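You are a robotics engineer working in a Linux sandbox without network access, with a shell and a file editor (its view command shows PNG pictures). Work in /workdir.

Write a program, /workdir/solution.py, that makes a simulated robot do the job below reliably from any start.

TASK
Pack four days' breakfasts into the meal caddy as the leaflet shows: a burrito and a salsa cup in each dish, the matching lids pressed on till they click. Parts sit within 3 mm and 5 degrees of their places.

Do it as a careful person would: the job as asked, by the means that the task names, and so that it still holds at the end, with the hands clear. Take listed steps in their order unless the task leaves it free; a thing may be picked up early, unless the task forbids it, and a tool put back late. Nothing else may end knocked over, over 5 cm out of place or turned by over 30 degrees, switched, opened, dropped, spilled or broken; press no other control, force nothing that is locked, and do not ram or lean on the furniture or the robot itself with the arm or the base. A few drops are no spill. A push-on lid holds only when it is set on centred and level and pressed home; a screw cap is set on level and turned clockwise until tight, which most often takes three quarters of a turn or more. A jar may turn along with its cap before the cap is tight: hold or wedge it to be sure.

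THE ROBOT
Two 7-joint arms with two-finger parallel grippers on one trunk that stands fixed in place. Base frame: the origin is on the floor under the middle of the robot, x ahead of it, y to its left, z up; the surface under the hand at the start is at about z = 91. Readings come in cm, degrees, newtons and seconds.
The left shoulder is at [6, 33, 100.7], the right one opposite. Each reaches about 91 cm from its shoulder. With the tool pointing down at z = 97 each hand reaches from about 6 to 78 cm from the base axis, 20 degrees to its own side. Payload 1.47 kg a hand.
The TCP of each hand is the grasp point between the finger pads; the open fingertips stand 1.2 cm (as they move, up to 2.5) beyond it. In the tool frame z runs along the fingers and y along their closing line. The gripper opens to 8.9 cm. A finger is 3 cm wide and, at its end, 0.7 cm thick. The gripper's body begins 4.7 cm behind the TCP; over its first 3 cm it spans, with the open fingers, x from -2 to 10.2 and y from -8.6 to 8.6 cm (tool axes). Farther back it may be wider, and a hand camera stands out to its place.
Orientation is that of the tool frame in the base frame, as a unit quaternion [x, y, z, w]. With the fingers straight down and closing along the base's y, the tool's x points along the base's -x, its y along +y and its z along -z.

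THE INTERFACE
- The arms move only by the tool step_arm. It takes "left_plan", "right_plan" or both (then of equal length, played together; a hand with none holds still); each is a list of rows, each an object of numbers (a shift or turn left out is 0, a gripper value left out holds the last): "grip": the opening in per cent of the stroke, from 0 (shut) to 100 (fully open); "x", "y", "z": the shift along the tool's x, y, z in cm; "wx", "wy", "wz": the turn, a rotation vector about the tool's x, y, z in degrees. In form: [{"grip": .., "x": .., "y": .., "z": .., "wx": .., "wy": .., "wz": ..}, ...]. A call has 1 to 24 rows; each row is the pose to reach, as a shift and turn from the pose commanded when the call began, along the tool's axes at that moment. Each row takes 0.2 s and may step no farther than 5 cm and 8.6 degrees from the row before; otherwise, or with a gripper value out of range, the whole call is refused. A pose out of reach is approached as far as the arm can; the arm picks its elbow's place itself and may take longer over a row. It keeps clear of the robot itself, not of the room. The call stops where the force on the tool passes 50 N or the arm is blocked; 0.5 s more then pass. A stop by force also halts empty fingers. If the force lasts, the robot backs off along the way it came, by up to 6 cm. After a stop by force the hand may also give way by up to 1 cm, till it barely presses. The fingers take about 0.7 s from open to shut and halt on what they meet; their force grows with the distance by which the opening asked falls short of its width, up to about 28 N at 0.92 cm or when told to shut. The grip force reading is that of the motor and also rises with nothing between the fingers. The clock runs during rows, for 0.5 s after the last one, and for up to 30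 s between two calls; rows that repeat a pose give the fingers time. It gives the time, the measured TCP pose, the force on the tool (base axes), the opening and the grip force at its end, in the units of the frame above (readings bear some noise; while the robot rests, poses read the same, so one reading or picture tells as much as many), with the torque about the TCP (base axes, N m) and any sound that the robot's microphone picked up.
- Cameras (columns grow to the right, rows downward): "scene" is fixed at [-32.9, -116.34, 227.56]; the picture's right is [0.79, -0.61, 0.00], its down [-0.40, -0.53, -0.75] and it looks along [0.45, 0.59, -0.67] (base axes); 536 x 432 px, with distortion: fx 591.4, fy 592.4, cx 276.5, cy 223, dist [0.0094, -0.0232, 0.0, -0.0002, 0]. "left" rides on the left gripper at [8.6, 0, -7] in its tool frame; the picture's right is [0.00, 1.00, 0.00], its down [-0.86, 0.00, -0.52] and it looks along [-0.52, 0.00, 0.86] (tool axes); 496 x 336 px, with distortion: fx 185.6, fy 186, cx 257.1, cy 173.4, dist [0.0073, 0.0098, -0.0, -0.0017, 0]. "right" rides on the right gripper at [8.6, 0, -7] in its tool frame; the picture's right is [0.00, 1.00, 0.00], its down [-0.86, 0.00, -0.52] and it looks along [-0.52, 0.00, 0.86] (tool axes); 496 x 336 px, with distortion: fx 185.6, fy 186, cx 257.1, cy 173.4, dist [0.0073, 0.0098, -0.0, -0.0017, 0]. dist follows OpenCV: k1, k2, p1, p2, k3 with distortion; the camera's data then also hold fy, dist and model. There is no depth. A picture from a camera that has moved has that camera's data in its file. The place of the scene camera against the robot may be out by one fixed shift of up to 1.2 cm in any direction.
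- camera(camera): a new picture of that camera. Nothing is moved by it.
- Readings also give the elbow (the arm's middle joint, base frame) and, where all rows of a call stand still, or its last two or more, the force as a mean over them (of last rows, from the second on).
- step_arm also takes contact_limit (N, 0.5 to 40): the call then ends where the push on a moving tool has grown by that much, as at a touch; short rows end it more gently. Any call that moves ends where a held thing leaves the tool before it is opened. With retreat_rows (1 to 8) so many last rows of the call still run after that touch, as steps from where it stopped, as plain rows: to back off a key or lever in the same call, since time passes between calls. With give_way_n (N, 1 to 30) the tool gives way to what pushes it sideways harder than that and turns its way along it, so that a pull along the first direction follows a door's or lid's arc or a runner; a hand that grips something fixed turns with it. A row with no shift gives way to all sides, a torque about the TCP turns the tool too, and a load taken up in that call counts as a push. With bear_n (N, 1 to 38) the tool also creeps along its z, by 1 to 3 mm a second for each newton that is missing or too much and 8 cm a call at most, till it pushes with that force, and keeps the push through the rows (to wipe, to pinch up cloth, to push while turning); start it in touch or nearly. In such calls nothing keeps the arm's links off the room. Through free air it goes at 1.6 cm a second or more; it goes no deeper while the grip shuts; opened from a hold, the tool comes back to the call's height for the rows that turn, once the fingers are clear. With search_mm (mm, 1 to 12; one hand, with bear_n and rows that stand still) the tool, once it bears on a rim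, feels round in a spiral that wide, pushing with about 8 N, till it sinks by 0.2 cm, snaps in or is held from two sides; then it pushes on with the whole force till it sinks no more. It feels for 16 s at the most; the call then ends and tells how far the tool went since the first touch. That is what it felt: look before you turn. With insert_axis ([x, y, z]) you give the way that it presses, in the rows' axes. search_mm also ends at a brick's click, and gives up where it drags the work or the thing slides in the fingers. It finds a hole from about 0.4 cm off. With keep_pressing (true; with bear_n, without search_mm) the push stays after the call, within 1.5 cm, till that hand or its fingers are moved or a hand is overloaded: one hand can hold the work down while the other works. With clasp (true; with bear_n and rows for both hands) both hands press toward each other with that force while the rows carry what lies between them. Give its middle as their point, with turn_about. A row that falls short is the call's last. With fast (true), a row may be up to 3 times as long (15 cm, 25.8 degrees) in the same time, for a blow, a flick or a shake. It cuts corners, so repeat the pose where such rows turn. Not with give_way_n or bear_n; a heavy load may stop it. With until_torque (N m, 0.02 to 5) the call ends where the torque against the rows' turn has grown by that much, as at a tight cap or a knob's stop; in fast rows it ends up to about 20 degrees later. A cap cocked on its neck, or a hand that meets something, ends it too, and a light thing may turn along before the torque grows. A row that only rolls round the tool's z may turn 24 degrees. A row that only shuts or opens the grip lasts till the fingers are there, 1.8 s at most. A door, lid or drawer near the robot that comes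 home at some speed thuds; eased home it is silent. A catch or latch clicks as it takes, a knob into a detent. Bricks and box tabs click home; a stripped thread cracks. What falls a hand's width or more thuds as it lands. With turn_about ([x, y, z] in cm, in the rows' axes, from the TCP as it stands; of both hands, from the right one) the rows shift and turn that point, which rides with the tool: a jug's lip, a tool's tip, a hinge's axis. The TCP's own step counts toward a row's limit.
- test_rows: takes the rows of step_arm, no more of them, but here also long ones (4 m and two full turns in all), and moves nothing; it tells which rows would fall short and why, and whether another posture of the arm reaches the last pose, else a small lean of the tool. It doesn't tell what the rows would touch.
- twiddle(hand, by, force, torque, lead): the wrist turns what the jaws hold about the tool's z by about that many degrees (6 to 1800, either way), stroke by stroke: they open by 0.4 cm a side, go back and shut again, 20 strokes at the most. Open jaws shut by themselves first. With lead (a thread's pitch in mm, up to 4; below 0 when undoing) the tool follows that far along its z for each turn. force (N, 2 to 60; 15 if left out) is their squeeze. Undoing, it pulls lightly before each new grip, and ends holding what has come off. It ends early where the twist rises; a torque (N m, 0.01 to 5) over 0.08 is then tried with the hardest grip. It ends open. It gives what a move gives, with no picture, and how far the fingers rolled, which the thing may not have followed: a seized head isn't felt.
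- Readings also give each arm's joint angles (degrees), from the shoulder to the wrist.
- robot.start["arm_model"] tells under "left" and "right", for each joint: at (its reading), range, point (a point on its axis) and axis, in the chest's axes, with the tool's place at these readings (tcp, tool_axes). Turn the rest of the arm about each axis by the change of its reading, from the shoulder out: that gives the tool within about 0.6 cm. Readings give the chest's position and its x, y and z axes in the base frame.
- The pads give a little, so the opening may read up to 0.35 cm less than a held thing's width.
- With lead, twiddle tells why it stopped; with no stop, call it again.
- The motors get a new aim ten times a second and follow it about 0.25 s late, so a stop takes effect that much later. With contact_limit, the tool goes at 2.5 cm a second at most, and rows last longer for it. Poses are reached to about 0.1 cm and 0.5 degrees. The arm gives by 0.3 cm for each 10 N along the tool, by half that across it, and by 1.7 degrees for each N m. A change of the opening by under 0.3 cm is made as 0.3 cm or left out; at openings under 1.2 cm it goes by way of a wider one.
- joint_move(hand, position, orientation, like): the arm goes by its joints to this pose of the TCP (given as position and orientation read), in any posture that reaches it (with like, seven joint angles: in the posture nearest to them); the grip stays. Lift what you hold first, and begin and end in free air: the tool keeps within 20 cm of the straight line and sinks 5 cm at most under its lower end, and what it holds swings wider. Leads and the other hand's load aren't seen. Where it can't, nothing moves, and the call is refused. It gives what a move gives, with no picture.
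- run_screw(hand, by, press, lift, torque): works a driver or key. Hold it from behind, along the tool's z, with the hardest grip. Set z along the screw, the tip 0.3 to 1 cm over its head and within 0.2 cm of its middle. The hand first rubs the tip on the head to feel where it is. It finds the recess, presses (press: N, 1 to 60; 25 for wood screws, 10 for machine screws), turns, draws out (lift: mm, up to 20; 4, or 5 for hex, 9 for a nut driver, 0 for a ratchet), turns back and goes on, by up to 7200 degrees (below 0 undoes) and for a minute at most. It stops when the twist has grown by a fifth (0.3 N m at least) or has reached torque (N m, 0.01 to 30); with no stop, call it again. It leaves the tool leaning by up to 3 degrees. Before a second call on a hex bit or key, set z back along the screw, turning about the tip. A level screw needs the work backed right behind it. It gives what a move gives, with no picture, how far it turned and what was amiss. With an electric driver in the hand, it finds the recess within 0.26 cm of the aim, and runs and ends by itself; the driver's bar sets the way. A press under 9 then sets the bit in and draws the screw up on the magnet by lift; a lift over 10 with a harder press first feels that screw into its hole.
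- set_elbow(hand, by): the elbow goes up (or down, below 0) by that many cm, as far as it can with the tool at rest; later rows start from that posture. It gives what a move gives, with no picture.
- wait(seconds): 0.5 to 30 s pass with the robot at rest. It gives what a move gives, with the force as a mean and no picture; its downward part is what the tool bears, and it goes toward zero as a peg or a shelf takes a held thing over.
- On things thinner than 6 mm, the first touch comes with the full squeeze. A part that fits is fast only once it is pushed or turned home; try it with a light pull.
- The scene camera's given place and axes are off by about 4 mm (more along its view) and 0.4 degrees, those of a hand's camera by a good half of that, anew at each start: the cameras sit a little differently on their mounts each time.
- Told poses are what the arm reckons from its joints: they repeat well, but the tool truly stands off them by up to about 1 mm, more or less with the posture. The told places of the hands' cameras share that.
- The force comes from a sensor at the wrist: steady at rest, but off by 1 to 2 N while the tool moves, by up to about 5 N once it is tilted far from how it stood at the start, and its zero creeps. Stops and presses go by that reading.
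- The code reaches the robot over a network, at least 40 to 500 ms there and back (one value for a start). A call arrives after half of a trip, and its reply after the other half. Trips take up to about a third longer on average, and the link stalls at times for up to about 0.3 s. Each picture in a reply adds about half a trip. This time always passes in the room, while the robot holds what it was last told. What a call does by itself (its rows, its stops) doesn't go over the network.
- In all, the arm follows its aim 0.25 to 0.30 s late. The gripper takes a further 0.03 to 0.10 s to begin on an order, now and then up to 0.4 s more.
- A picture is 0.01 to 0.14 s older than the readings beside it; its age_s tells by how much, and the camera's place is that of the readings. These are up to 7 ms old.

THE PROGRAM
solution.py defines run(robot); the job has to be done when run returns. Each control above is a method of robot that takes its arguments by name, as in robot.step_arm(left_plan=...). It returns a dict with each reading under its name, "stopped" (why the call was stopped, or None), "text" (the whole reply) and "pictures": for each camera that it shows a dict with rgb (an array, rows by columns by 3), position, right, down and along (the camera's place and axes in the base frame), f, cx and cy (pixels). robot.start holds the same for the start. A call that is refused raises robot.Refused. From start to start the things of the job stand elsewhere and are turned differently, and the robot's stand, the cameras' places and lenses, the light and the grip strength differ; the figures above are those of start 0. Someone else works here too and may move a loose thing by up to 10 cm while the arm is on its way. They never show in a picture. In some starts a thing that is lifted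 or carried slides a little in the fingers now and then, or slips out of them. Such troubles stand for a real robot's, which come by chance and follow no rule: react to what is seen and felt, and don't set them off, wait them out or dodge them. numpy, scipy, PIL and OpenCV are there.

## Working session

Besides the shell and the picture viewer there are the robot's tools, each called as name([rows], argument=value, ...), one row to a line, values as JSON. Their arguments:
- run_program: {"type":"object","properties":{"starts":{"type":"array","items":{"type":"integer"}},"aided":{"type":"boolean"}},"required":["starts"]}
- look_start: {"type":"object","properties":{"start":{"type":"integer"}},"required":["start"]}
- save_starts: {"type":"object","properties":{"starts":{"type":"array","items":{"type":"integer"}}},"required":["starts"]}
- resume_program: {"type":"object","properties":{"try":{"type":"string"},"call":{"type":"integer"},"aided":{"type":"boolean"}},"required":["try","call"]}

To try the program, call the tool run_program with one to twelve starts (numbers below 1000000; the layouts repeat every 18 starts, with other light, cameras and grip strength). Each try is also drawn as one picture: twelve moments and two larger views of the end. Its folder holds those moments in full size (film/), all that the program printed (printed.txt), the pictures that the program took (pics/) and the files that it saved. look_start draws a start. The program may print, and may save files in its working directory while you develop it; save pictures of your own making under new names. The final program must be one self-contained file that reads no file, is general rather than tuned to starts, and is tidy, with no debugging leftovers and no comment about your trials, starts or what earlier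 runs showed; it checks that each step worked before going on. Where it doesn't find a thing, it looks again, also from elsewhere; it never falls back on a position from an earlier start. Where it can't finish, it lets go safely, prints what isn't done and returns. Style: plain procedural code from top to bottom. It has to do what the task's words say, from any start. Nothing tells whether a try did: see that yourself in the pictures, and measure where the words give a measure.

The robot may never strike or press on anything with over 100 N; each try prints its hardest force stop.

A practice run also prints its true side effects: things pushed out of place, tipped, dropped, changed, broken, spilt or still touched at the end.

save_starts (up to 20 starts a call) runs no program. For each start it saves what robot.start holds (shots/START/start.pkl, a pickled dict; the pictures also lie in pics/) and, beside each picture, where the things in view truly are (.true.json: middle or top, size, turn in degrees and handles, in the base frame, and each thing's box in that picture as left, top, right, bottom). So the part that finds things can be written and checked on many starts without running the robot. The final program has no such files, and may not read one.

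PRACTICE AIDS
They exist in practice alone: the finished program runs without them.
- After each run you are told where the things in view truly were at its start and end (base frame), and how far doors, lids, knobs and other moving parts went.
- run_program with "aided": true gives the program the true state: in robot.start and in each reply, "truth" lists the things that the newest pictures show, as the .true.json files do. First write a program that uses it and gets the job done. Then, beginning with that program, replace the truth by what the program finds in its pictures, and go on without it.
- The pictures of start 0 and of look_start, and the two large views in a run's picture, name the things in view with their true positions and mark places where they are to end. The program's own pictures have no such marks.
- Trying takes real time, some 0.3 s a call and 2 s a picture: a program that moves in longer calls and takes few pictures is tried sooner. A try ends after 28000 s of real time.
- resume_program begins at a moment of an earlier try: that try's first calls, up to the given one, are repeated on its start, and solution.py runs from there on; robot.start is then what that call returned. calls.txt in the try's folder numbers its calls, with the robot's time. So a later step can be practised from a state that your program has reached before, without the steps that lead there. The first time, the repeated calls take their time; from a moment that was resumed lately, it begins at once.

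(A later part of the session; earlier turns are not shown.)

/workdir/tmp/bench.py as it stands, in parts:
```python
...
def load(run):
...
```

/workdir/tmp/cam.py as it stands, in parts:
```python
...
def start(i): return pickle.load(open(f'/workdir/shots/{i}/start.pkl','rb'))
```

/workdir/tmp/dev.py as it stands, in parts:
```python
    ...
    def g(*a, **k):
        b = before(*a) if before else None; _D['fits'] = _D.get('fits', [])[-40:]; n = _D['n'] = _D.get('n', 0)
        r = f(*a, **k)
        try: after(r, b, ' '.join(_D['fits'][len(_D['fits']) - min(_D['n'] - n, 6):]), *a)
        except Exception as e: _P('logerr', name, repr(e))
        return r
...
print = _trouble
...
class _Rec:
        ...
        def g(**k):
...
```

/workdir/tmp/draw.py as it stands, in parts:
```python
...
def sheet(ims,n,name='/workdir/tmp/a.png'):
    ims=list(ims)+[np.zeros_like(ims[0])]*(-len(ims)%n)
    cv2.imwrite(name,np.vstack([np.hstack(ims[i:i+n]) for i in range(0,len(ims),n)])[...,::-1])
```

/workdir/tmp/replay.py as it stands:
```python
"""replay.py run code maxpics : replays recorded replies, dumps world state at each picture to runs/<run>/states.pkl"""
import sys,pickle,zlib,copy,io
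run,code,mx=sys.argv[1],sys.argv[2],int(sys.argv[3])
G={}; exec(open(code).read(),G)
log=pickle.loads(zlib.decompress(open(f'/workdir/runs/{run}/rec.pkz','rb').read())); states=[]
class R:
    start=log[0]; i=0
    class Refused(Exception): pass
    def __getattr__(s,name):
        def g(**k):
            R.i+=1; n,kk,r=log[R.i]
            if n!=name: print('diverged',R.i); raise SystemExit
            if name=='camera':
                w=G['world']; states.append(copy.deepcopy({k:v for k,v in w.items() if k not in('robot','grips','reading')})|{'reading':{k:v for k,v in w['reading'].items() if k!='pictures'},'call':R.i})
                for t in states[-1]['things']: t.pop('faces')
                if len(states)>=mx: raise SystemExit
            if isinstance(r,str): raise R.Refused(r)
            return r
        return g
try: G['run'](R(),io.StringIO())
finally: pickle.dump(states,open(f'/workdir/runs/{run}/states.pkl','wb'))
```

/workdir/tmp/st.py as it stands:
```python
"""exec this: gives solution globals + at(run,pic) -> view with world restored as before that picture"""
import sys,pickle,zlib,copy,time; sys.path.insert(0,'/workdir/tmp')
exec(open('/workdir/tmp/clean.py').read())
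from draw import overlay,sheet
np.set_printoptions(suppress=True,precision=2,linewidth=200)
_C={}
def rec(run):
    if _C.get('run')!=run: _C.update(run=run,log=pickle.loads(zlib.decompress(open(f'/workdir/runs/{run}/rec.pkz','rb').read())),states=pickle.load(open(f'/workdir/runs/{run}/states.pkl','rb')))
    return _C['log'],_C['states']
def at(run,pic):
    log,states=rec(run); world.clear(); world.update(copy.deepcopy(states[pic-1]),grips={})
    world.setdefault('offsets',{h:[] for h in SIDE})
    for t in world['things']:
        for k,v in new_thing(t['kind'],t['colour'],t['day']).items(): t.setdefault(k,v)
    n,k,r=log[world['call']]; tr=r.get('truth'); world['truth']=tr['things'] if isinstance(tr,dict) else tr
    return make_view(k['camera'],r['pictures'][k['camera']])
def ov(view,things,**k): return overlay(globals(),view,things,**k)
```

```bash
cd /workdir && python tmp/score.py runs/019*; python tmp/story.py runs/019_start75 runs/019_start76 | cut -c1-900; tmp/lg 019_start75 55 145 "pic" | head -40
```

```text
019_start72 t 746.0  dis 1,2,1,1/0 bur 0,1,6,0/2 cup 1,2,1,1/0 lid 0,0,0/0 | plans 25 relay 1 caught 10 slid 6 lost 0 nopress 0 unreach 0
      164.5 TROUBLE TUE burrito: test drop
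      289.0 TROUBLE TUE cup: test drop
      371.4 TROUBLE THU cup: test drop
      423.1 TROUBLE MON cup: test drop
      577.4 TROUBLE WED lid: test drop
019_start73 t 987.1  dis 1,1,0,1/1 bur 1,2,2,1/1 cup 0,1,1,1/0 lid 0,1,0/0 | plans 28 relay 8 caught 0 slid 3 lost 0 nopress 0 unreach 4
      126.3 TROUBLE WED dish: test drop
      222.6 TROUBLE TUE burrito: test drop
      369.0 TROUBLE THU burrito: test drop
      451.1 TROUBLE THU burrito: it slipped out of the fingers
      483.8 TROUBLE THU burrito: it slipped out of the fingers
      676.2 TROUBLE THU cup: test drop
019_start75 t 138.0  MISSING-red-burrito MISSING-red-cup MISSING-red-lid MISSING-yellow-burrito MISSING-yellow-cup MISSING-yellow-lid MISSING-green-burrito MISSING-green-cup MISSING-green-lid MISSING-blue-burrito MISSING-blue-cup dis 1,1,622,496/162 | plans 2 relay 0 caught 0 slid 2 lost 1 nopress 0 unreach 0
      130.2 TROUBLE MON dish: no grip can reach it
      138.0 TROUBLE MON dish: no grip can reach it
      138.0 TROUBLE MON dish: no grip can reach it
      138.0 TROUBLE MON dish: no grip can reach it
      138.0 TROUBLE MON dish: no grip can reach it
      138.0 TROUBLE MON dish: no grip can reach it
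      138.0 TROUBLE MON dish: no grip can reach it
      138.0 TROUBLE MON dish: no grip can reach it
      138.0 TROUBLE MON dish: no grip can reach it
      138.0 TROUBLE MON dish: no grip can reach it
      138.0 TROUBLE MON dish: no grip can reach it
      138.0 TROUBLE MON dish: no grip can reach it
      138.0 TROUBLE MON dish: no grip can reach it
      138.0 TROUBLE MON dish: no grip can reach it
      138.0 TROUBLE MON dish: no grip can reach it
      138.0 TROUBLE MON dish: no grip can reach it
      138.0 TROUBLE MON dish: no grip can reach it
      138.0 TROUBLE MON dish: no grip can reach it
      138.0 TROUBLE MON dish: no grip can reach it
      138.0 TROUBLE DEV ABORT
019_start76 t 1203.5  MISSING-red-lid MISSING-yellow-lid MISSING-green-lid dis 1,3,1,1/1 bur 1,6,1,1/2 cup 1,5,4,3/0 | plans 28 relay 6 caught 9 slid 18 lost 0 nopress 0 unreach 1
      133.9 TROUBLE WED dish: test drop
      186.9 TROUBLE THU burrito: test drop
      442.3 TROUBLE THU cup: test drop
      589.4 TROUBLE TUE cup: test drop
      678.8 TROUBLE THU lid: test drop
      749.6 TROUBLE WED lid: test drop
      990.9 TROUBLE TUE lid: test drop
     1088.3 TROUBLE TUE lid: something is in its way
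     1203.5 TROUBLE DEV ABORT
019_start77 t 887.0  dis 1,1,1,2/1 bur 1,3,3,1/1 cup 1,2,1,0/0 lid 0,0,0/0 | plans 28 relay 1 caught 1 slid 1 lost 0 nopress 0 unreach 0
       73.2 TROUBLE TUE dish: test drop
      169.0 TROUBLE WED dish: it slipped out of the fingers
      428.9 TROUBLE WED cup: test drop
      481.9 TROUBLE THU cup: test drop
      537.7 TROUBLE TUE cup: test drop
      596.0 TROUBLE MON cup: test drop
      627.8 TROUBLE MON cup: it slipped out of the fingers
      818.4 TROUBLE TUE lid: test drop
019_start78 t 738.7  dis 0,1,1,1/1 bur 1,1,2,2/2 cup 0,2,1,1/0 lid 0,0,0/0 | plans 21 relay 2 caught 1 slid 1 lost 0 nopress 0 unreach 0
       97.6 TROUBLE WED dish: test drop
      228.8 TROUBLE WED burrito: test drop
      313.2 TROUBLE WED burrito: it slipped out of the fingers
      437.6 TROUBLE TUE cup: test drop
019_start79 t 638.6  dis 1,1,1,1/0 bur 1,1,1,1/0 cup 1,1,1,1/0 lid 0,0,0/0 | plans 22 relay 1 caught 0 slid 1 lost 0 nopress 0 unreach 7
      118.8 TROUBLE WED dish: test drop
      301.9 TROUBLE THU cup: test drop
      528.5 TROUBLE TUE lid: test drop
      588.9 TROUBLE THU lid: test drop
019_start81 t 730.1  dis 1,1,1,2/0 bur 2,2,1,0/2 cup 1,0,0,1/0 lid 0,0,0/0 | plans 22 relay 1 caught 6 slid 0 lost 0 nopress 0 unreach 0
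      267.1 TROUBLE MON cup: test drop
      324.5 TROUBLE THU cup: test drop
      512.5 TROUBLE WED lid: test drop
019_start75
  MON dish: 93 Pl1 putLOST=0 e0.1 F[z3 t170=0 e0.1] 130 !no grip can reach it! 138 !no grip can reach it! 138 !no grip can reach it! 138 !no grip can reach it! 138 !no grip can reach it! 138 !no grip can reach it! 138 !no grip can reach it! 138 !no grip can reach it! 138 !no grip can reach it! 138 !no grip can reach it! 138 !no grip can reach it! 138 !no grip can reach it! 138 !no grip can reach it! 138 !no grip can reach it! 138 !no grip can reach it! 138 !no grip can reach it! 138 !no grip can reach it! 138 !no grip can reach it! 138 !no grip can reach it!
  DEV ABORT: 138 !138.0 TROUBLE DEV ABORT!
019_start76
  WED dish: 119 Pl3 134 !test drop! F[z1 t8=8 e0.1] 144 Pl2 put=0 e0.1
  THU burrito: 175 Pl0 187 !test drop! r180 F[z4 t180=67 e1.5] 197 Pl27R180 r-60 212 Pl53R-60 r-180 230 Pl28R-180 r-60 242 Pl48R-60 r-60 TIP r-30 F[z0 t30=32 e0.2]
  THU burrito: 360 Pl24R-30 r-30 TIP r0 F[z-0 t0=0 e0.1] 396 Pl0 r0 put=0 e0.0
  THU cup: 431 Pr0 442 !test drop! F- F- F[z4 t144=78 e0.4] 462 Pr25R180 TIP F[z-0 t0=0 e0.2] 520 Pl0 put=0 e0.1
  TUE cup: 577 Pr1 589 !test drop! F[z-0 t0=0 e0.1] 601 Pl0 put=0 e0.1
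  THU lid: 661 Pr1 679 !test drop! F[z3 t20] 690 Pl2 put <snap>
  WED lid: 732 Pr1 750 !test drop! F[z3 t42=43 e0.1] SLIDE F- F[z3 t42=43 e0.1] SLIDE F[z3 t42=43 e0.1] SLIDE F[z3 t42=43 e0.1] SLIDE F[z3 t42=43 e0.1] SLIDE F[z3 t42=43 e0.1] SLIDE F[z3 t42=43 e0.0] SLIDE F[z3 t42=43 e0.1] SLIDE F[z3 t42=43 e0.1] SLIDE F[z3 t42=43 e0.1] SLIDE F[z3 t42=43 e0.1]
  TUE lid: 973 Pr110 991 !test drop! F[z3 t23=22 e0.2] 1025 Pr126 1088 !something is in its way! F[z0 t0=0 e0.2] 1110 Pr119
  DEV ABORT: 1204 !1203.5 TROUBLE DEV ABORT!
 57.3 DOUBT caddy .70
 57.3 find caddy False (47.51 -7.35 .00 y-84.1 t0.0) .05 .06 .05 .06 .06 .04 s0.00 e [.11 .05 .05] dyaw -.1 tilt 0
 57.3 put TUE dish [-.19 -.23 0 .4 ] .59 e [-.17 .09 0 ] dyaw .3 tilt 0
 59.6 find caddy False (47.51 -7.35 .00 y-84.1 t0.0) .10 .10 .14 .10 .04 .05 s0.00 e [.11 .05 .05] dyaw -.1 tilt 0
 61.7 find caddy False (47.51 -7.35 .00 y-84.1 t0.0) .12 .06 .10 .12 .07 .12 s0.00 e [.11 .05 .05] dyaw -.1 tilt 0
 64.4 find caddy False (47.51 -7.35 .00 y-84.1 t0.0) .10 .03 .02 .04 .04 .10 s0.00 e [.11 .05 .05] dyaw -.1 tilt 0
 67.7 find caddy False (47.51 -7.35 .00 y-84.1 t0.0) .07 .05 .10 .07 .01 .02 s0.00 e [.11 .05 .05] dyaw -.1 tilt 0
 72.4 find caddy False (47.51 -7.35 .00 y-84.1 t0.0) .00 .07 .02 .04 .06 .08 s0.00 e [.11 .05 .05] dyaw -.1 tilt 0
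 76.1 find caddy False (47.51 -7.35 .00 y-84.1 t0.0) .00 .03 .04 .03 .03 .08 s0.00 e [.11 .05 .05] dyaw -.1 tilt 0
 80.7 find caddy False (47.51 -7.35 .00 y-84.1 t0.0) .02 .05 .03 .05 .03 .12 s0.00 e [.11 .05 .05] dyaw -.1 tilt 0
 89.1 find caddy True (47.54 -7.36 .00 y-84.1 t0.0) .75 .03 .07 .10 .00 .33 s0.00 e [.14 .04 .05] dyaw -.1 tilt 0
 93.4 PLAN MON dish try 2 left cost 1.0 take (66.30 38.75 2.84 y176.1 t180.0) put (47.12 5.57 4.04 y5.9 t180.0) 
 96.7 follow MON dish [-.02 -.02 .31] .92 e [.11 .13 0 ] dyaw .4 tilt 0
 102.3 gap 4.90 -> 5.40 12.1 N
 102.3 fingers [.09 .08 .13 .75 .37] .73 .79
 110.8 fingers [.02 -.02 -.52 -.58 -.29] .83 .96
 110.8 held SLID [0 -.52 0 ] e [-.19 -.08 -.53] dyaw -.2 tilt 0
 110.8 follow tray [.2 .41 -.16] .94 
 110.8 follow TUE dish [.27 .29 .05] .80 e [.18 -.16 0 ] dyaw .3 tilt 0
 110.8 DOUBT caddy .80
 117.0 lower .03 touch [.06 -.01 -.03 -.18 -.2 .01]
 118.5 gap 5.65 -> 5.64 .0 N
 119.7 gap 6.30 -> 6.33 .1 N
 122.4 DOUBT caddy .74
 122.4 put MON dish LOST [0 -.05 0 -.01] .50 e [-.03 .07 0 ] dyaw -.1 tilt 0
 128.5 find MON dish False (47.07 5.57 1.20 y-84.1 t0.0) .46 .46 .04 .07 .04 .40 s0.37 e [-.03 .07 0 ] dyaw -.1 tilt 0
 130.2 find MON dish False (47.07 5.57 1.20 y-84.1 t0.0) .59 .59 .02 .02 .04 .07 s0.37 e [-.03 .07 0 ] dyaw -.1 tilt 0
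 130.2 FALLEN MON dish True (47.15 5.75 3.39 y-84.5 t169.5) .50 .25 .30 .26 .31 .26 e [.06 .06 .01] dyaw -.5 tilt 0
 130.2 DOUBT caddy .90
 130.2 TROUBLE MON dish: no grip can reach it
 138.0 TROUBLE MON dish: no grip can reach it
 138.0 TROUBLE MON dish: no grip can reach it
 138.0 TROUBLE MON dish: no grip can reach it
 138.0 TROUBLE MON dish: no grip can reach it
 138.0 TROUBLE MON dish: no grip can reach it
 138.0 TROUBLE MON dish: no grip can reach it
 138.0 TROUBLE MON dish: no grip can reach it
 138.0 TROUBLE MON dish: no grip can reach it
 138.0 TROUBLE MON dish: no grip can reach it
 138.0 TROUBLE MON dish: no grip can reach it
```

```bash
cd /workdir && tmp/lg 019_start75 0 58 "zzz" | head -60; grep " pic" runs/019_start75/out.txt | tail -8; cat tmp/pics.py; cat tmp/draw.py; timeout 500 python tmp/replay.py 019_start75 runs/019_start75/solution.py 999 | tail -1
```

```text
 3.0 pic 1 call 2
 7.1 pic 2 call 4
 9.9 pic 3 call 6
 13.3 pic 4 call 8
 16.1 pic 5 call 10
 19.5 pic 6 call 12
 19.5 find caddy True (47.60 -7.28 .00 y-84.1 t0.0) .87 s0.00 e [.2 .12 .05] dyaw -.1 tilt 0
 19.5 find tray True (37.47 31.54 -.00 y87.4 t0.0) .26 -.00 .73 .32 .00 .54 s0.00 
 19.5 find MON dish True (65.94 38.59 -.00 y85.5 t0.0) .45 .87 s0.24 e [-.26 -.01 0 ] dyaw -.5 tilt 0
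 19.5 find TUE dish True (62.05 19.20 -.00 y-94.3 t0.0) .77 s0.06 e [-.05 -.1 0 ] dyaw -.3 tilt 0
 19.5 find WED dish True (57.21 50.02 -.00 y78.3 t0.0) .03 .04 .04 .42 .18 .75 s0.36 e [.11 -.08 0 ] dyaw .3 tilt 0
 19.5 find THU dish True (55.62 29.07 -.00 y-85.6 t0.0) .01 .04 .05 .00 .05 .05 s0.11 e [-.48 -.03 0 ] dyaw .4 tilt 0
 19.5 find MON burrito False None .03 .00 .00 .02 .00 .00 s0.00 
 19.5 find TUE burrito False None .03 .00 .00 .02 .00 .00 s0.00 
 19.5 find WED burrito False None .03 .00 .00 .02 .00 .00 s0.00 
 19.5 find THU burrito False None .03 .00 .00 .02 .00 .00 s0.00 
 19.5 find MON cup False None .12 .00 .01 .42 .44 .35 s0.00 
 19.5 find TUE cup True (37.39 -55.39 -.00 y0.3 t0.0) .91 s0.00 e [-.01 .11 .05] dyaw .0 tilt 0
 19.5 find WED cup False None .12 .00 .01 .42 .44 .35 s0.00 
 19.5 find THU cup True (36.88 -47.41 -.00 y0.3 t0.0) .91 s0.00 e [-.02 .09 .05] dyaw .0 tilt 0
 19.5 find MON lid True (56.28 -41.27 .00 y-86.6 t0.0) .67 .95 s0.39 e [-.02 -.07 0 ] dyaw .4 tilt 0
 19.5 find TUE lid True (57.26 -63.46 .00 y95.7 t0.0) .94 s0.46 e [-.04 .04 0 ] dyaw -.3 tilt 0
 19.5 find WED lid True (57.55 -32.40 .00 y-89.8 t0.0) .75 .86 s1.39 e [.05 .1 0 ] dyaw .2 tilt 0
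 19.5 find THU lid True (60.82 -52.08 .00 y84.2 t0.0) .93 s0.76 
 19.5 find MON burrito False None .03 .00 .00 .02 .00 .00 s0.00 
 19.5 find TUE burrito False None .03 .00 .00 .02 .00 .00 s0.00 
 19.5 find WED burrito False None .03 .00 .00 .02 .00 .00 s0.00 
 19.5 find THU burrito False None .03 .00 .00 .02 .00 .00 s0.00 
 19.5 find MON cup False None .12 .00 .12 .19 .00 .01 s0.00 
 19.5 find WED cup False None .12 .00 .12 .19 .00 .01 s0.00 
 19.5 leaflet [67.5 3.8] [.22 .2 -.35 -.03 .17 -.09] [-.04 .16 .25 -.04 .22 .04]
 31.6 PLAN TUE dish try 1 left cost .8 take (61.97 19.37 3.06 y175.7 t170.0) put (47.74 -3.00 4.26 y-174.1 t170.0) 
 33.7 pic 7 call 17
 33.7 follow TUE dish [-.06 -.02 .52] .94 e [.09 .12 0 ] dyaw .2 tilt 0
 38.5 gap 4.90 -> 5.40 12.8 N
 38.5 pic 8 call 20
 38.5 fingers [-.1 -.02 .14 -1.48 .88] .79 .85
 44.5 pic 9 call 23
 44.5 fingers [.04 -.02 -.65 .43 -.4 ] .72 .91
 44.5 held SLID [-.03 -.65 0 ] e [.06 .04 -.62] dyaw -.7 tilt 0
 51.7 lower -.38 free [-.16 0 .35 .12 .36 .13]
 53.2 gap 5.65 -> 5.64 .1 N
 54.4 gap 6.60 -> 6.63 .1 N
 57.3 pic 10 call 30
 57.3 DOUBT caddy .70
 57.3 find caddy False (47.51 -7.35 .00 y-84.1 t0.0) .05 .06 .05 .06 .06 .04 s0.00 e [.11 .05 .05] dyaw -.1 tilt 0
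 57.3 put TUE dish [-.19 -.23 0 .4 ] .59 e [-.17 .09 0 ] dyaw .3 tilt 0
  80.7   pic 17 call 44
  89.1   pic 18 call 48
  96.7   pic 19 call 53
 102.3   pic 20 call 56
 110.8   pic 21 call 60
 122.4   pic 22 call 67
 128.5   pic 23 call 69
 130.2   pic 24 call 71
"""pics.py run:pic ... -> tmp/a.png (centre crops)"""
exec(open('/workdir/tmp/st.py').read())
ims=[]
for a in sys.argv[1:]:
    run,ps=a.split(':'); log=pickle.loads(zlib.decompress(open(f'/workdir/runs/{run}/rec.pkz','rb').read()))
    P=[r['pictures'][k['camera']] for n,k,r in log[1:] if n=='camera']
    for p in ps.split(','): ims.append(cv2.putText(cv2.resize(P[int(p)-1]['rgb'][20:290,120:390],None,fx=1.25,fy=1.25,interpolation=cv2.INTER_CUBIC),run[-2:]+':'+p,(2,14),0,.5,(255,0,255),2))
sheet(ims,min(4,len(ims)))
import numpy as np, cv2
def overlay(G,view,things,zoom=3,reach=.15,crop=None):
    """G: solution globals"""
    im=cv2.resize(view['rgb'],None,fx=zoom,fy=zoom,interpolation=cv2.INTER_CUBIC); rec=[]; fe=G['find_edges']
    def spy(v,spots,normals,colour,radius):
        m,r=fe(v,spots,normals,colour,radius); rec.append((spots,normals,m)); return m,r
    G['find_edges']=spy
    for t in things: G['observe_thing'](t,t['pose'],[view],reach)
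    G['find_edges']=fe
    for sp,n,m in rec:
        for s,nn,mm in zip(sp,n,m):
            p=lambda q:tuple(np.int32((q+.5)*zoom))
            if np.isnan(mm): cv2.circle(im,p(s),1,(0,0,0),-1)
            elif abs(mm)<1: cv2.circle(im,p(s+nn*mm),1,(0,255,255),-1)
            else: cv2.line(im,p(s),p(s+nn*mm),(255,0,255),1)
    if crop and rec:
        c=np.vstack([r[0] for r in rec]); c=(c.min(0)+c.max(0))/2*zoom; im=cv2.getRectSubPix(im,crop,tuple(map(float,c)))
    elif crop: im=np.zeros((crop[1],crop[0],3),np.uint8)
    return im
def sheet(ims,n,name='/workdir/tmp/a.png'):
    ims=list(ims)+[np.zeros_like(ims[0])]*(-len(ims)%n)
    cv2.imwrite(name,np.vstack([np.hstack(ims[i:i+n]) for i in range(0,len(ims),n)])[...,::-1])
DEV ABORT
```

```bash
cd /workdir && python - <<'E'
exec(open('/workdir/tmp/st.py').read())
ims=[]
for p in (3,4,6,22):
    v=at('019_start75',22) if p<7 else None
    log,_=rec('019_start75'); P=[r['pictures'][k['camera']] for n,k,r in log[1:] if n=='camera']
    rgb=P[p-1]['rgb']; f=rgb.astype(np.float32); top,low=f.max(2),f.min(2); g=f[(top-low<.25*top)&(low>70)&(top<250)]
    print(p,len(g)/top.size,np.median(g/g.mean(1,keepdims=True),0),np.median(f.reshape(-1,3),0))
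    ims.append(rgb)
sheet(ims,2)
E
```

```text
3 0.09529809907834101 [1.06 1.01 0.95] [255. 255. 254.]
4 0.07129056259600615 [1.04 1.01 0.95] [255. 255. 254.]
6 0.818848406298003 [1.   1.01 0.99] [146. 146. 144.]
22 0.09075580837173579 [1.08 0.99 0.92] [255. 254. 254.]
```

View /workdir/tmp/a.png

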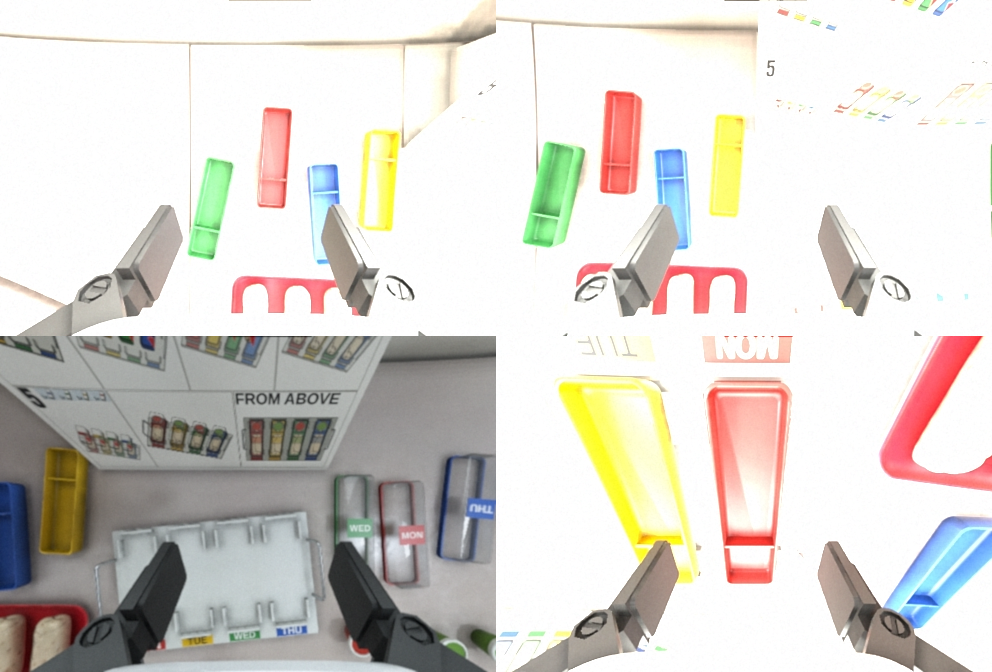

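```bash
cd /workdir && cat > tmp/t10.py <<'E'
import glob,pickle,zlib,numpy as np,sys
for d in sorted(sum([glob.glob(a) for a in sys.argv[1:]],[])):
    try: log=pickle.loads(zlib.decompress(open(d+'/rec.pkz','rb').read()))
    except Exception: continue
    s=d[-11:]
    for h in ('left','right'):
        P=[r['pictures'][h]['rgb'] for n,k,r in log[1:] if n=='camera' and k['camera']==h][:30]
        p0=log[0]['pictures'][h]['rgb']
        s+='  %s start %3d/%3d sat%.2f run med %3d sat %.2f max %.2f |'%(h[0],p0.mean(),np.median(p0),(p0.max(2)>250).mean(),np.median([np.median(p) for p in P]),np.mean([(p.max(2)>250).mean() for p in P]),np.max([(p.max(2)>250).mean() for p in P]))
    print(s)
E
python tmp/t10.py 'runs/01[0279]*'; python - <<'E'
exec(open('/workdir/tmp/st.py').read())
log,_=rec('019_start75'); p=log[0]['pictures']; print({k:v for k,v in p['left'].items() if k!='rgb'})
sheet([p['left']['rgb'],p['right']['rgb'],cv2.resize(p['scene']['rgb'],(496,336))],3)
print([int(r['pictures']['left']['rgb'].mean()) for n,k,r in log[1:] if n=='camera' and k['camera']=='left'])
E
```

```text
/010_start0  l start 153/165 sat0.09 run med 155 sat 0.04 max 0.14 |  r start 128/136 sat0.00 run med 121 sat 0.01 max 0.04 |
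010_start20  l start 130/137 sat0.00 run med 141 sat 0.01 max 0.17 |  r start 143/141 sat0.12 run med 149 sat 0.02 max 0.10 |
010_start22  l start 116/111 sat0.00 run med 132 sat 0.00 max 0.02 |  r start 124/118 sat0.00 run med 150 sat 0.05 max 0.22 |
010_start29  l start 132/134 sat0.00 run med 142 sat 0.01 max 0.09 |  r start 134/122 sat0.01 run med 145 sat 0.03 max 0.13 |
012_start37  l start 100/100 sat0.00 run med 119 sat 0.00 max 0.01 |  r start 114/111 sat0.00 run med 125 sat 0.00 max 0.03 |
012_start39  l start 138/148 sat0.02 run med 143 sat 0.01 max 0.07 |  r start 135/134 sat0.02 run med 128 sat 0.02 max 0.15 |
012_start41  l start 133/130 sat0.00 run med 155 sat 0.01 max 0.04 |  r start 112/ 90 sat0.05 run med 166 sat 0.05 max 0.14 |
012_start42  l start 135/141 sat0.03 run med 153 sat 0.05 max 0.17 |  r start 137/141 sat0.01 run med 152 sat 0.04 max 0.12 |
012_start43  l start 108/110 sat0.00 run med 123 sat 0.00 max 0.02 |  r start  72/ 71 sat0.00 run med  88 sat 0.00 max 0.00 |
012_start44  l start 131/140 sat0.00 run med 137 sat 0.01 max 0.04 |  r start 134/148 sat0.00 run med 156 sat 0.00 max 0.03 |
012_start45  l start 123/120 sat0.01 run med 142 sat 0.01 max 0.05 |  r start 145/143 sat0.12 run med 153 sat 0.05 max 0.22 |
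012_start46  l start 133/137 sat0.03 run med 126 sat 0.01 max 0.06 |  r start 108/108 sat0.00 run med 112 sat 0.00 max 0.02 |
012_start48  l start 152/155 sat0.14 run med 154 sat 0.03 max 0.15 |  r start 137/137 sat0.01 run med 138 sat 0.00 max 0.03 |
012_start49  l start 129/133 sat0.02 run med 129 sat 0.00 max 0.03 |  r start 147/154 sat0.05 run med 135 sat 0.02 max 0.15 |
012_start50  l start 147/148 sat0.04 run med 144 sat 0.00 max 0.03 |  r start 119/111 sat0.00 run med 143 sat 0.01 max 0.04 |
012_start51  l start 143/157 sat0.02 run med 155 sat 0.03 max 0.14 |  r start 136/134 sat0.01 run med 149 sat 0.01 max 0.07 |
017_start54  l start 133/142 sat0.00 run med 137 sat 0.00 max 0.04 |  r start 155/164 sat0.07 run med 159 sat 0.03 max 0.17 |
017_start55  l start 132/124 sat0.00 run med 139 sat 0.00 max 0.01 |  r start 142/133 sat0.08 run med 160 sat 0.05 max 0.28 |
017_start56  l start 117/107 sat0.00 run med 134 sat 0.01 max 0.08 |  r start 118/ 98 sat0.01 run med 156 sat 0.03 max 0.09 |
017_start57  l start 135/147 sat0.00 run med 154 sat 0.01 max 0.03 |  r start 139/152 sat0.00 run med 149 sat 0.01 max 0.03 |
017_start58  l start 137/134 sat0.02 run med 145 sat 0.04 max 0.16 |  r start 135/128 sat0.00 run med 141 sat 0.00 max 0.03 |
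017_start59  l start 123/125 sat0.00 run med 136 sat 0.01 max 0.09 |  r start 129/115 sat0.05 run med 141 sat 0.04 max 0.16 |
017_start61  l start 137/133 sat0.04 run med 147 sat 0.03 max 0.16 |  r start 120/111 sat0.00 run med 140 sat 0.00 max 0.01 |
017_start62  l start 148/159 sat0.04 run med 132 sat 0.01 max 0.05 |  r start 136/147 sat0.00 run med 137 sat 0.01 max 0.07 |
017_start63  l start 105/104 sat0.00 run med 130 sat 0.00 max 0.00 |  r start 148/142 sat0.12 run med 161 sat 0.07 max 0.17 |
017_start65  l start 119/116 sat0.00 run med 132 sat 0.01 max 0.04 |  r start 121/119 sat0.00 run med 153 sat 0.02 max 0.06 |
017_start70  l start 133/140 sat0.00 run med 133 sat 0.01 max 0.03 |  r start 121/109 sat0.00 run med 132 sat 0.00 max 0.03 |
017_start71  l start 141/146 sat0.07 run med 146 sat 0.03 max 0.15 |  r start 129/120 sat0.01 run med 131 sat 0.01 max 0.05 |
019_start72  l start 123/129 sat0.00 run med 123 sat 0.00 max 0.03 |  r start 127/132 sat0.00 run med 130 sat 0.00 max 0.02 |
019_start73  l start 108/105 sat0.00 run med 129 sat 0.00 max 0.02 |  r start 106/ 97 sat0.00 run med 144 sat 0.01 max 0.02 |
019_start75  l start 233/254 sat0.83 run med 254 sat 0.87 max 0.92 |  r start 130/140 sat0.01 run med 137 sat 0.00 max 0.01 |
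019_start76  l start 123/118 sat0.04 run med 146 sat 0.06 max 0.16 |  r start 130/126 sat0.01 run med 147 sat 0.03 max 0.14 |
019_start77  l start 151/150 sat0.06 run med 162 sat 0.02 max 0.05 |  r start 131/119 sat0.03 run med 181 sat 0.15 max 0.34 |
019_start78  l start 113/121 sat0.00 run med 116 sat 0.00 max 0.02 |  r start 118/121 sat0.00 run med 118 sat 0.01 max 0.04 |
019_start79  l start 121/100 sat0.01 run med 151 sat 0.02 max 0.16 |  r start 130/103 sat0.06 run med 173 sat 0.01 max 0.11 |
019_start81  l start 125/116 sat0.03 run med 138 sat 0.01 max 0.05 |  r start 125/116 sat0.00 run med 155 sat 0.03 max 0.11 |
{'position': array([ 29.75,   8.04, 129.13]), 'right': array([0., 1., 0.]), 'down': array([ 0.86, -0.  ,  0.52]), 'along': array([ 0.52,  0.  , -0.86]), 'f': 185.6, 'cx': 257.1, 'cy': 173.4, 'fy': 186.0, 'dist': array([ 0.01,  0.01, -0.  , -0.  ,  0.  ]), 'model': 'radial', 'age_s': 0.048}
[236, 241, 240, 228, 224, 238, 241, 243, 236, 245, 236, 239, 240, 241, 229, 215, 223, 229, 239, 231]
```

View /workdir/tmp/a.png

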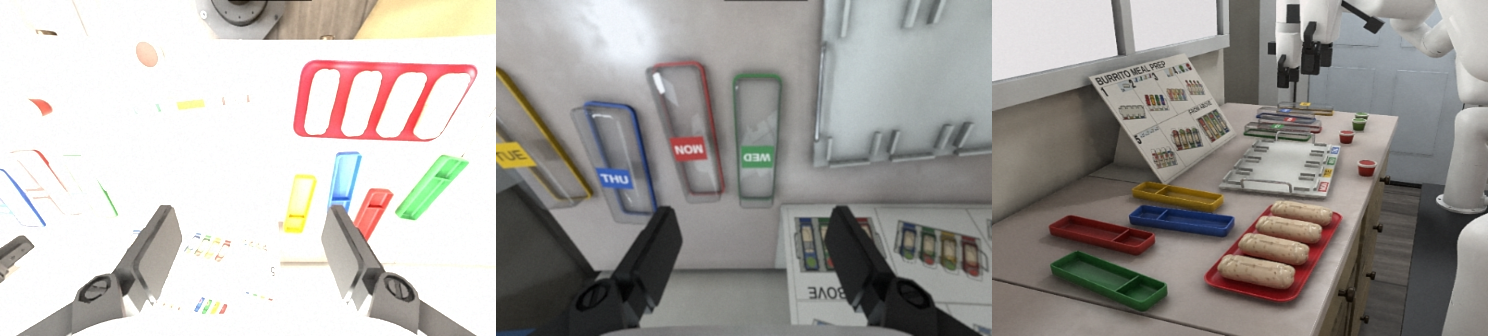

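save_starts(starts=[75,93,111,129,147,165,500,501,502,503,504,505,506,507,508,509,510,511,512,513])

```text
shots/75: start.pkl, pics/000_scene.true.json, pics/000_right.true.json, pics/000_left.true.json
shots/93: start.pkl, pics/000_scene.true.json, pics/000_right.true.json, pics/000_left.true.json
shots/111: start.pkl, pics/000_scene.true.json, pics/000_right.true.json, pics/000_left.true.json
shots/129: start.pkl, pics/000_scene.true.json, pics/000_right.true.json, pics/000_left.true.json
shots/147: start.pkl, pics/000_scene.true.json, pics/000_right.true.json, pics/000_left.true.json
shots/165: start.pkl, pics/000_scene.true.json, pics/000_right.true.json, pics/000_left.true.json
shots/500: start.pkl, pics/000_scene.true.json, pics/000_right.true.json, pics/000_left.true.json
shots/501: start.pkl, pics/000_scene.true.json, pics/000_right.true.json, pics/000_left.true.json
shots/502: start.pkl, pics/000_scene.true.json, pics/000_right.true.json, pics/000_left.true.json
shots/503: start.pkl, pics/000_scene.true.json, pics/000_right.true.json, pics/000_left.true.json
shots/504: start.pkl, pics/000_scene.true.json, pics/000_right.true.json, pics/000_left.true.json
shots/505: start.pkl, pics/000_scene.true.json, pics/000_right.true.json, pics/000_left.true.json
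shots/506: start.pkl, pics/000_scene.true.json, pics/000_right.true.json, pics/000_left.true.json
shots/507: start.pkl, pics/000_scene.true.json, pics/000_right.true.json, pics/000_left.true.json
shots/508: start.pkl, pics/000_scene.true.json, pics/000_right.true.json, pics/000_left.true.json
shots/509: start.pkl, pics/000_scene.true.json, pics/000_right.true.json, pics/000_left.true.json
shots/510: start.pkl, pics/000_scene.true.json, pics/000_right.true.json, pics/000_left.true.json
shots/511: start.pkl, pics/000_scene.true.json, pics/000_right.true.json, pics/000_left.true.json
shots/512: start.pkl, pics/000_scene.true.json, pics/000_right.true.json, pics/000_left.true.json
shots/513: start.pkl, pics/000_scene.true.json, pics/000_right.true.json, pics/000_left.true.json
```

```bash
cd /workdir && cat > tmp/t11.py <<'E'
import glob,pickle,numpy as np,sys
out=[]
for n in sorted(int(d.split('/')[1]) for d in glob.glob('shots/*')):
    if not int(sys.argv[1])<=n<=int(sys.argv[2]): continue
    p=pickle.load(open(f'shots/{n}/start.pkl','rb'))['pictures']
    out.append('%d:'%n+'/'.join('%d'%np.median(p[h]['rgb']) for h in ('left','right','scene')))
print(' '.join(out))
E
python tmp/t11.py 0 999
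```

```text
0:165/136/152 1:127/126/159 2:141/122/122 3:142/172/131 4:91/103/132 5:119/100/129 6:137/123/143 7:114/114/138 8:149/127/141 9:120/159/129 10:147/164/121 11:150/139/115 12:137/116/151 13:144/137/135 14:135/167/126 15:136/126/132 16:126/145/112 17:120/111/136 75:254/140/129 93:148/156/135 111:157/172/140 129:136/102/132 147:145/149/133 165:129/121/125 500:129/138/132 501:142/160/134 502:122/113/123 503:121/125/133 504:135/119/143 505:126/102/155 506:137/120/155 507:147/121/162 508:99/148/124 509:101/98/128 510:113/119/132 511:110/115/116 512:147/152/146 513:106/108/132
```

save_starts(starts=[514,515,516,517,518,519,520,521,522,523,524,525,526,527,528,529,530,531,532,533])

```text
shots/514: start.pkl, pics/000_scene.true.json, pics/000_right.true.json, pics/000_left.true.json
shots/515: start.pkl, pics/000_scene.true.json, pics/000_right.true.json, pics/000_left.true.json
shots/516: start.pkl, pics/000_scene.true.json, pics/000_right.true.json, pics/000_left.true.json
shots/517: start.pkl, pics/000_scene.true.json, pics/000_right.true.json, pics/000_left.true.json
shots/518: start.pkl, pics/000_scene.true.json, pics/000_right.true.json, pics/000_left.true.json
shots/519: start.pkl, pics/000_scene.true.json, pics/000_right.true.json, pics/000_left.true.json
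shots/520: start.pkl, pics/000_scene.true.json, pics/000_right.true.json, pics/000_left.true.json
shots/521: start.pkl, pics/000_scene.true.json, pics/000_right.true.json, pics/000_left.true.json
shots/522: start.pkl, pics/000_scene.true.json, pics/000_right.true.json, pics/000_left.true.json
shots/523: start.pkl, pics/000_scene.true.json, pics/000_right.true.json, pics/000_left.true.json
shots/524: start.pkl, pics/000_scene.true.json, pics/000_right.true.json, pics/000_left.true.json
shots/525: start.pkl, pics/000_scene.true.json, pics/000_right.true.json, pics/000_left.true.json
shots/526: start.pkl, pics/000_scene.true.json, pics/000_right.true.json, pics/000_left.true.json
shots/527: start.pkl, pics/000_scene.true.json, pics/000_right.true.json, pics/000_left.true.json
shots/528: start.pkl, pics/000_scene.true.json, pics/000_right.true.json, pics/000_left.true.json
shots/529: start.pkl, pics/000_scene.true.json, pics/000_right.true.json, pics/000_left.true.json
shots/530: start.pkl, pics/000_scene.true.json, pics/000_right.true.json, pics/000_left.true.json
shots/531: start.pkl, pics/000_scene.true.json, pics/000_right.true.json, pics/000_left.true.json
shots/532: start.pkl, pics/000_scene.true.json, pics/000_right.true.json, pics/000_left.true.json
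shots/533: start.pkl, pics/000_scene.true.json, pics/000_right.true.json, pics/000_left.true.json
```

save_starts(starts=[534,535,536,537,538,539,540,541,542,543,544,545,546,547,548,549,550,551,552,553])

```text
shots/534: start.pkl, pics/000_scene.true.json, pics/000_right.true.json, pics/000_left.true.json
shots/535: start.pkl, pics/000_scene.true.json, pics/000_right.true.json, pics/000_left.true.json
shots/536: start.pkl, pics/000_scene.true.json, pics/000_right.true.json, pics/000_left.true.json
shots/537: start.pkl, pics/000_scene.true.json, pics/000_right.true.json, pics/000_left.true.json
shots/538: start.pkl, pics/000_scene.true.json, pics/000_right.true.json, pics/000_left.true.json
shots/539: start.pkl, pics/000_scene.true.json, pics/000_right.true.json, pics/000_left.true.json
shots/540: start.pkl, pics/000_scene.true.json, pics/000_right.true.json, pics/000_left.true.json
shots/541: start.pkl, pics/000_scene.true.json, pics/000_right.true.json, pics/000_left.true.json
shots/542: start.pkl, pics/000_scene.true.json, pics/000_right.true.json, pics/000_left.true.json
shots/543: start.pkl, pics/000_scene.true.json, pics/000_right.true.json, pics/000_left.true.json
shots/544: start.pkl, pics/000_scene.true.json, pics/000_right.true.json, pics/000_left.true.json
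shots/545: start.pkl, pics/000_scene.true.json, pics/000_right.true.json, pics/000_left.true.json
shots/546: start.pkl, pics/000_scene.true.json, pics/000_right.true.json, pics/000_left.true.json
shots/547: start.pkl, pics/000_scene.true.json, pics/000_right.true.json, pics/000_left.true.json
shots/548: start.pkl, pics/000_scene.true.json, pics/000_right.true.json, pics/000_left.true.json
shots/549: start.pkl, pics/000_scene.true.json, pics/000_right.true.json, pics/000_left.true.json
shots/550: start.pkl, pics/000_scene.true.json, pics/000_right.true.json, pics/000_left.true.json
shots/551: start.pkl, pics/000_scene.true.json, pics/000_right.true.json, pics/000_left.true.json
shots/552: start.pkl, pics/000_scene.true.json, pics/000_right.true.json, pics/000_left.true.json
shots/553: start.pkl, pics/000_scene.true.json, pics/000_right.true.json, pics/000_left.true.json
```

save_starts(starts=[554,555,556,557,558,559,560,561,562,563,564,565,566,567,568,569,570,571,572,573])

```text
shots/554: start.pkl, pics/000_scene.true.json, pics/000_right.true.json, pics/000_left.true.json
shots/555: start.pkl, pics/000_scene.true.json, pics/000_right.true.json, pics/000_left.true.json
shots/556: start.pkl, pics/000_scene.true.json, pics/000_right.true.json, pics/000_left.true.json
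shots/557: start.pkl, pics/000_scene.true.json, pics/000_right.true.json, pics/000_left.true.json
shots/558: start.pkl, pics/000_scene.true.json, pics/000_right.true.json, pics/000_left.true.json
shots/559: start.pkl, pics/000_scene.true.json, pics/000_right.true.json, pics/000_left.true.json
shots/560: start.pkl, pics/000_scene.true.json, pics/000_right.true.json, pics/000_left.true.json
shots/561: start.pkl, pics/000_scene.true.json, pics/000_right.true.json, pics/000_left.true.json
shots/562: start.pkl, pics/000_scene.true.json, pics/000_right.true.json, pics/000_left.true.json
shots/563: start.pkl, pics/000_scene.true.json, pics/000_right.true.json, pics/000_left.true.json
shots/564: start.pkl, pics/000_scene.true.json, pics/000_right.true.json, pics/000_left.true.json
shots/565: start.pkl, pics/000_scene.true.json, pics/000_right.true.json, pics/000_left.true.json
shots/566: start.pkl, pics/000_scene.true.json, pics/000_right.true.json, pics/000_left.true.json
shots/567: start.pkl, pics/000_scene.true.json, pics/000_right.true.json, pics/000_left.true.json
shots/568: start.pkl, pics/000_scene.true.json, pics/000_right.true.json, pics/000_left.true.json
shots/569: start.pkl, pics/000_scene.true.json, pics/000_right.true.json, pics/000_left.true.json
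shots/570: start.pkl, pics/000_scene.true.json, pics/000_right.true.json, pics/000_left.true.json
shots/571: start.pkl, pics/000_scene.true.json, pics/000_right.true.json, pics/000_left.true.json
shots/572: start.pkl, pics/000_scene.true.json, pics/000_right.true.json, pics/000_left.true.json
shots/573: start.pkl, pics/000_scene.true.json, pics/000_right.true.json, pics/000_left.true.json
```

```bash
cd /workdir && python tmp/t11.py 514 999
```

```text
514:144/136/119 515:130/133/130 516:137/139/142 517:101/124/140 518:148/114/138 519:146/141/118 520:138/137/156 521:153/112/138 522:158/150/146 523:118/120/116 524:106/98/134 525:136/146/100 526:124/139/124 527:113/125/140 528:119/134/116 529:143/120/122 530:134/122/110 531:135/124/138 532:125/145/140 533:114/125/154 534:116/140/129 535:138/186/129 536:139/128/147 537:160/181/107 538:125/124/125 539:138/148/116 540:175/131/118 541:118/122/150 542:122/111/133 543:146/117/143 544:90/133/141 545:112/95/153 546:137/128/140 547:90/96/132 548:131/146/150 549:134/116/145 550:111/133/129 551:123/119/121 552:131/134/112 553:123/106/111 554:120/115/129 555:135/149/145 556:123/128/121 557:126/95/133 558:139/125/129 559:130/119/112 560:107/115/137 561:169/174/125 562:118/114/124 563:127/125/153 564:149/127/119 565:102/106/128 566:136/125/124 567:119/118/134 568:133/151/173 569:112/120/136 570:136/140/139 571:127/126/149 572:132/116/154 573:147/151/137
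```

```bash
cd /workdir; (for r in 72 76 73 77 78 79 81; do timeout 900 python tmp/replay.py 019_start$r runs/019_start$r/solution.py 999 >/dev/null 2>&1; done &) ; python tmp/story.py runs/019_start7[23789] runs/019_start81 | cut -c1-700
```

```text
019_start72
  TUE burrito: 151 Pl0 164 !test drop! r-30 F[z3 t30=18 e0.2] 174 Pl25R-30 r0 192 Pl0 r0 put=0 e0.1 210 Pl24 put=0 e0.1
  TUE cup: 279 Pl0 289 !test drop! F[z4 t61=59 e0.2] 307 Pl12 put=0 e0.1
  THU cup: 361 Pr0 371 !test drop! F[z-0 t0=0 e0.1] 380 Pr0 put=0 e0.1
  MON cup: 408 Pl0 423 !test drop! F[z5 t1=0 e0.0] 432 Pl0 put=0 e0.1
  WED lid: 564 Pr1 577 !test drop! F[z4 t22=22 e0.2] SLIDE F[z4 t17=17 e0.1] 601 Pr12
  WED lid: F[z3 t17=15 e0.1] 670 Pl5 put=0 e0.1 <snap>
  All four: 746 !746.0 TROUBLE All four b!
019_start73
  WED dish: 110 Pl16R 126 !test drop! F[z1 t8=6 e0.2] SLIDE F[z1 t6=8 e0.2]uuuu 161 Pr12 put=0 e0.0
  TUE burrito: 209 Pl0 223 !test drop! r-180 F[z4 t180=180 e0.1] 233 Pl31R-180 r-180 eased TIP r0 F[z-0 t0=0 e0.3] 274 Pl0 r0 put=0 e0.3
  THU burrito: 354 Pl3 369 !test drop! r90 F[z2 t90=90 e1.1] 382 Pl34R90 r90 TIP r180 F[z4 t180=180 e0.2] 429 Pl73R180 r-180 451 !it slipped out of the fi! r-180 F[z4 t180=148 e0.2] 462 Pl76R-180 r180 484 !it slipped out of the fi! r-90 F[z2 t90=90 e0.7] SLIDE r-90 F[z2 t90=90 e0.2] 509 Pl46R-90 r-90 TIP r180 F[z4 t180=180 e0.1] 557 Pl35R180 r180 eased(stop) TIP r0 F[z-0 t0=0 e0.3] 601 Pl8 r0 put=0 e0.3
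  THU cup: 665 Pr0 676 !test drop! F[z3 t173=180 e0.2] F[z4 t149=180 e0.7] SLIDE F[z3 t149=180 e0.6] 709 Pr28R180 TIP F[z1 t78=78 e0.2] 759 Pr12 put=0 e0.1
  All four: 987 !987.1 TROUBLE All four b!
019_start77
  TUE dish: 60 Pl1 73 !test drop! F[z2 t1=0 e0.2] 88 Pr6 put=0 e0.1
  WED dish: 151 Pl19R 169 !it slipped out of the fi! F[z1 t4=6 e0.2] 183 Pl4 put=0 e0.2
  THU burrito: 317 Pl8 put=0 e0.1 352 Pr24 F[z2 t0=0 e0.2] 360 Pr24 368 Pr24 F- 383 Pr24 put=0 e0.2
  WED cup: 413 Pr0 429 !test drop! F[z0 t0=0 e0.1] 438 Pr0 put=0 e0.1
  THU cup: 467 Pr0 482 !test drop! F[z0 t0=0 e0.1] 494 Pr0 put=0 e0.1
  TUE cup: 524 Pr1 538 !test drop! F[z3 t33=32 e0.2] 551 Pr3 put=0 e0.1
  MON cup: 582 Pr2 596 !test drop! F[z3 t35=33 e0.2] 614 Pr8 628 !it slipped out of the fi! F[z3 t32=31 e0.1] 644 Pl9 put=0 e0.1
  TUE lid: 799 Pr2 818 !test drop! F[z4 t21=21 e0.2] 832 Pr5 put=0 e0.0 <snap>
  All four: 887 !887.0 TROUBLE All four b!
019_start78
  WED dish: 83 Pl0 98 !test drop! F[z0 t0=0 e0.1] SLIDE F[z0 t0=0 e0.0] 128 Pl0 put=0 e0.1
  WED burrito: 215 Pl0 229 !test drop! r-180 F[z4 t180=116 e0.3] 241 Pl33R-180 r-180 eased(stop) TIP r60 F[z1 t60=64 e0.3] 286 Pl48R60 r60 313 !it slipped out of the fi! r0 F[z-0 t0=0 e0.0] 325 Pl3 r0 put=0 e0.1
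  TUE cup: 424 Pr0 438 !test drop! F[z3 t33=32 e0.1] 448 Pr3 put=0 e0.1
  All four: 739 !738.7 TROUBLE All four b!
019_start79
  WED dish: 102 Pl16R 119 !test drop! F[z0 t0=0 e0.1] 131 Pl1 put=0 e0.1
  MON burrito: 185 Pl0 put=0 e0.1 210 Pl24 put=0 e0.0
  THU cup: 290 Pr0 302 !test drop! F[z0 t0=0 e0.1] 312 Pr0 put=0 e0.1
  TUE cup: 361 Pr0 put=0 e0.1 392 Pl0 put=0 e0.1
  TUE lid: 511 Pr3 528 !test drop! F[z3 t29=29 e0.1] 540 Pr6 put=0 e0.1 <snap>
  THU lid: 575 Pr4 589 !test drop! F[z0 t0] 599 Pr2 put <snap>
  All four: 639 !638.6 TROUBLE All four b!
019_start81
  MON burrito: 132 Pl0 put=0 e0.1 157 Pl24 put=0 e0.1
  MON cup: 255 Pl0 267 !test drop! F[z3 t28=27 e0.1] 280 Pl2 put=0 e0.1
  THU cup: 313 Pr0 324 !test drop! F[z0 t0=0 e0.1] 334 Pr0 put=0 e0.2
  TUE cup: 394 Pr3 put=0 e0.2 423 Pl0 put=0 e0.1
  WED lid: 488 Pr2 512 !test drop! F[z3 t0=0 e0.1] 527 Pl0 put=0 e0.1 <snap>
  All four: 730 !730.1 TROUBLE All four b!
```

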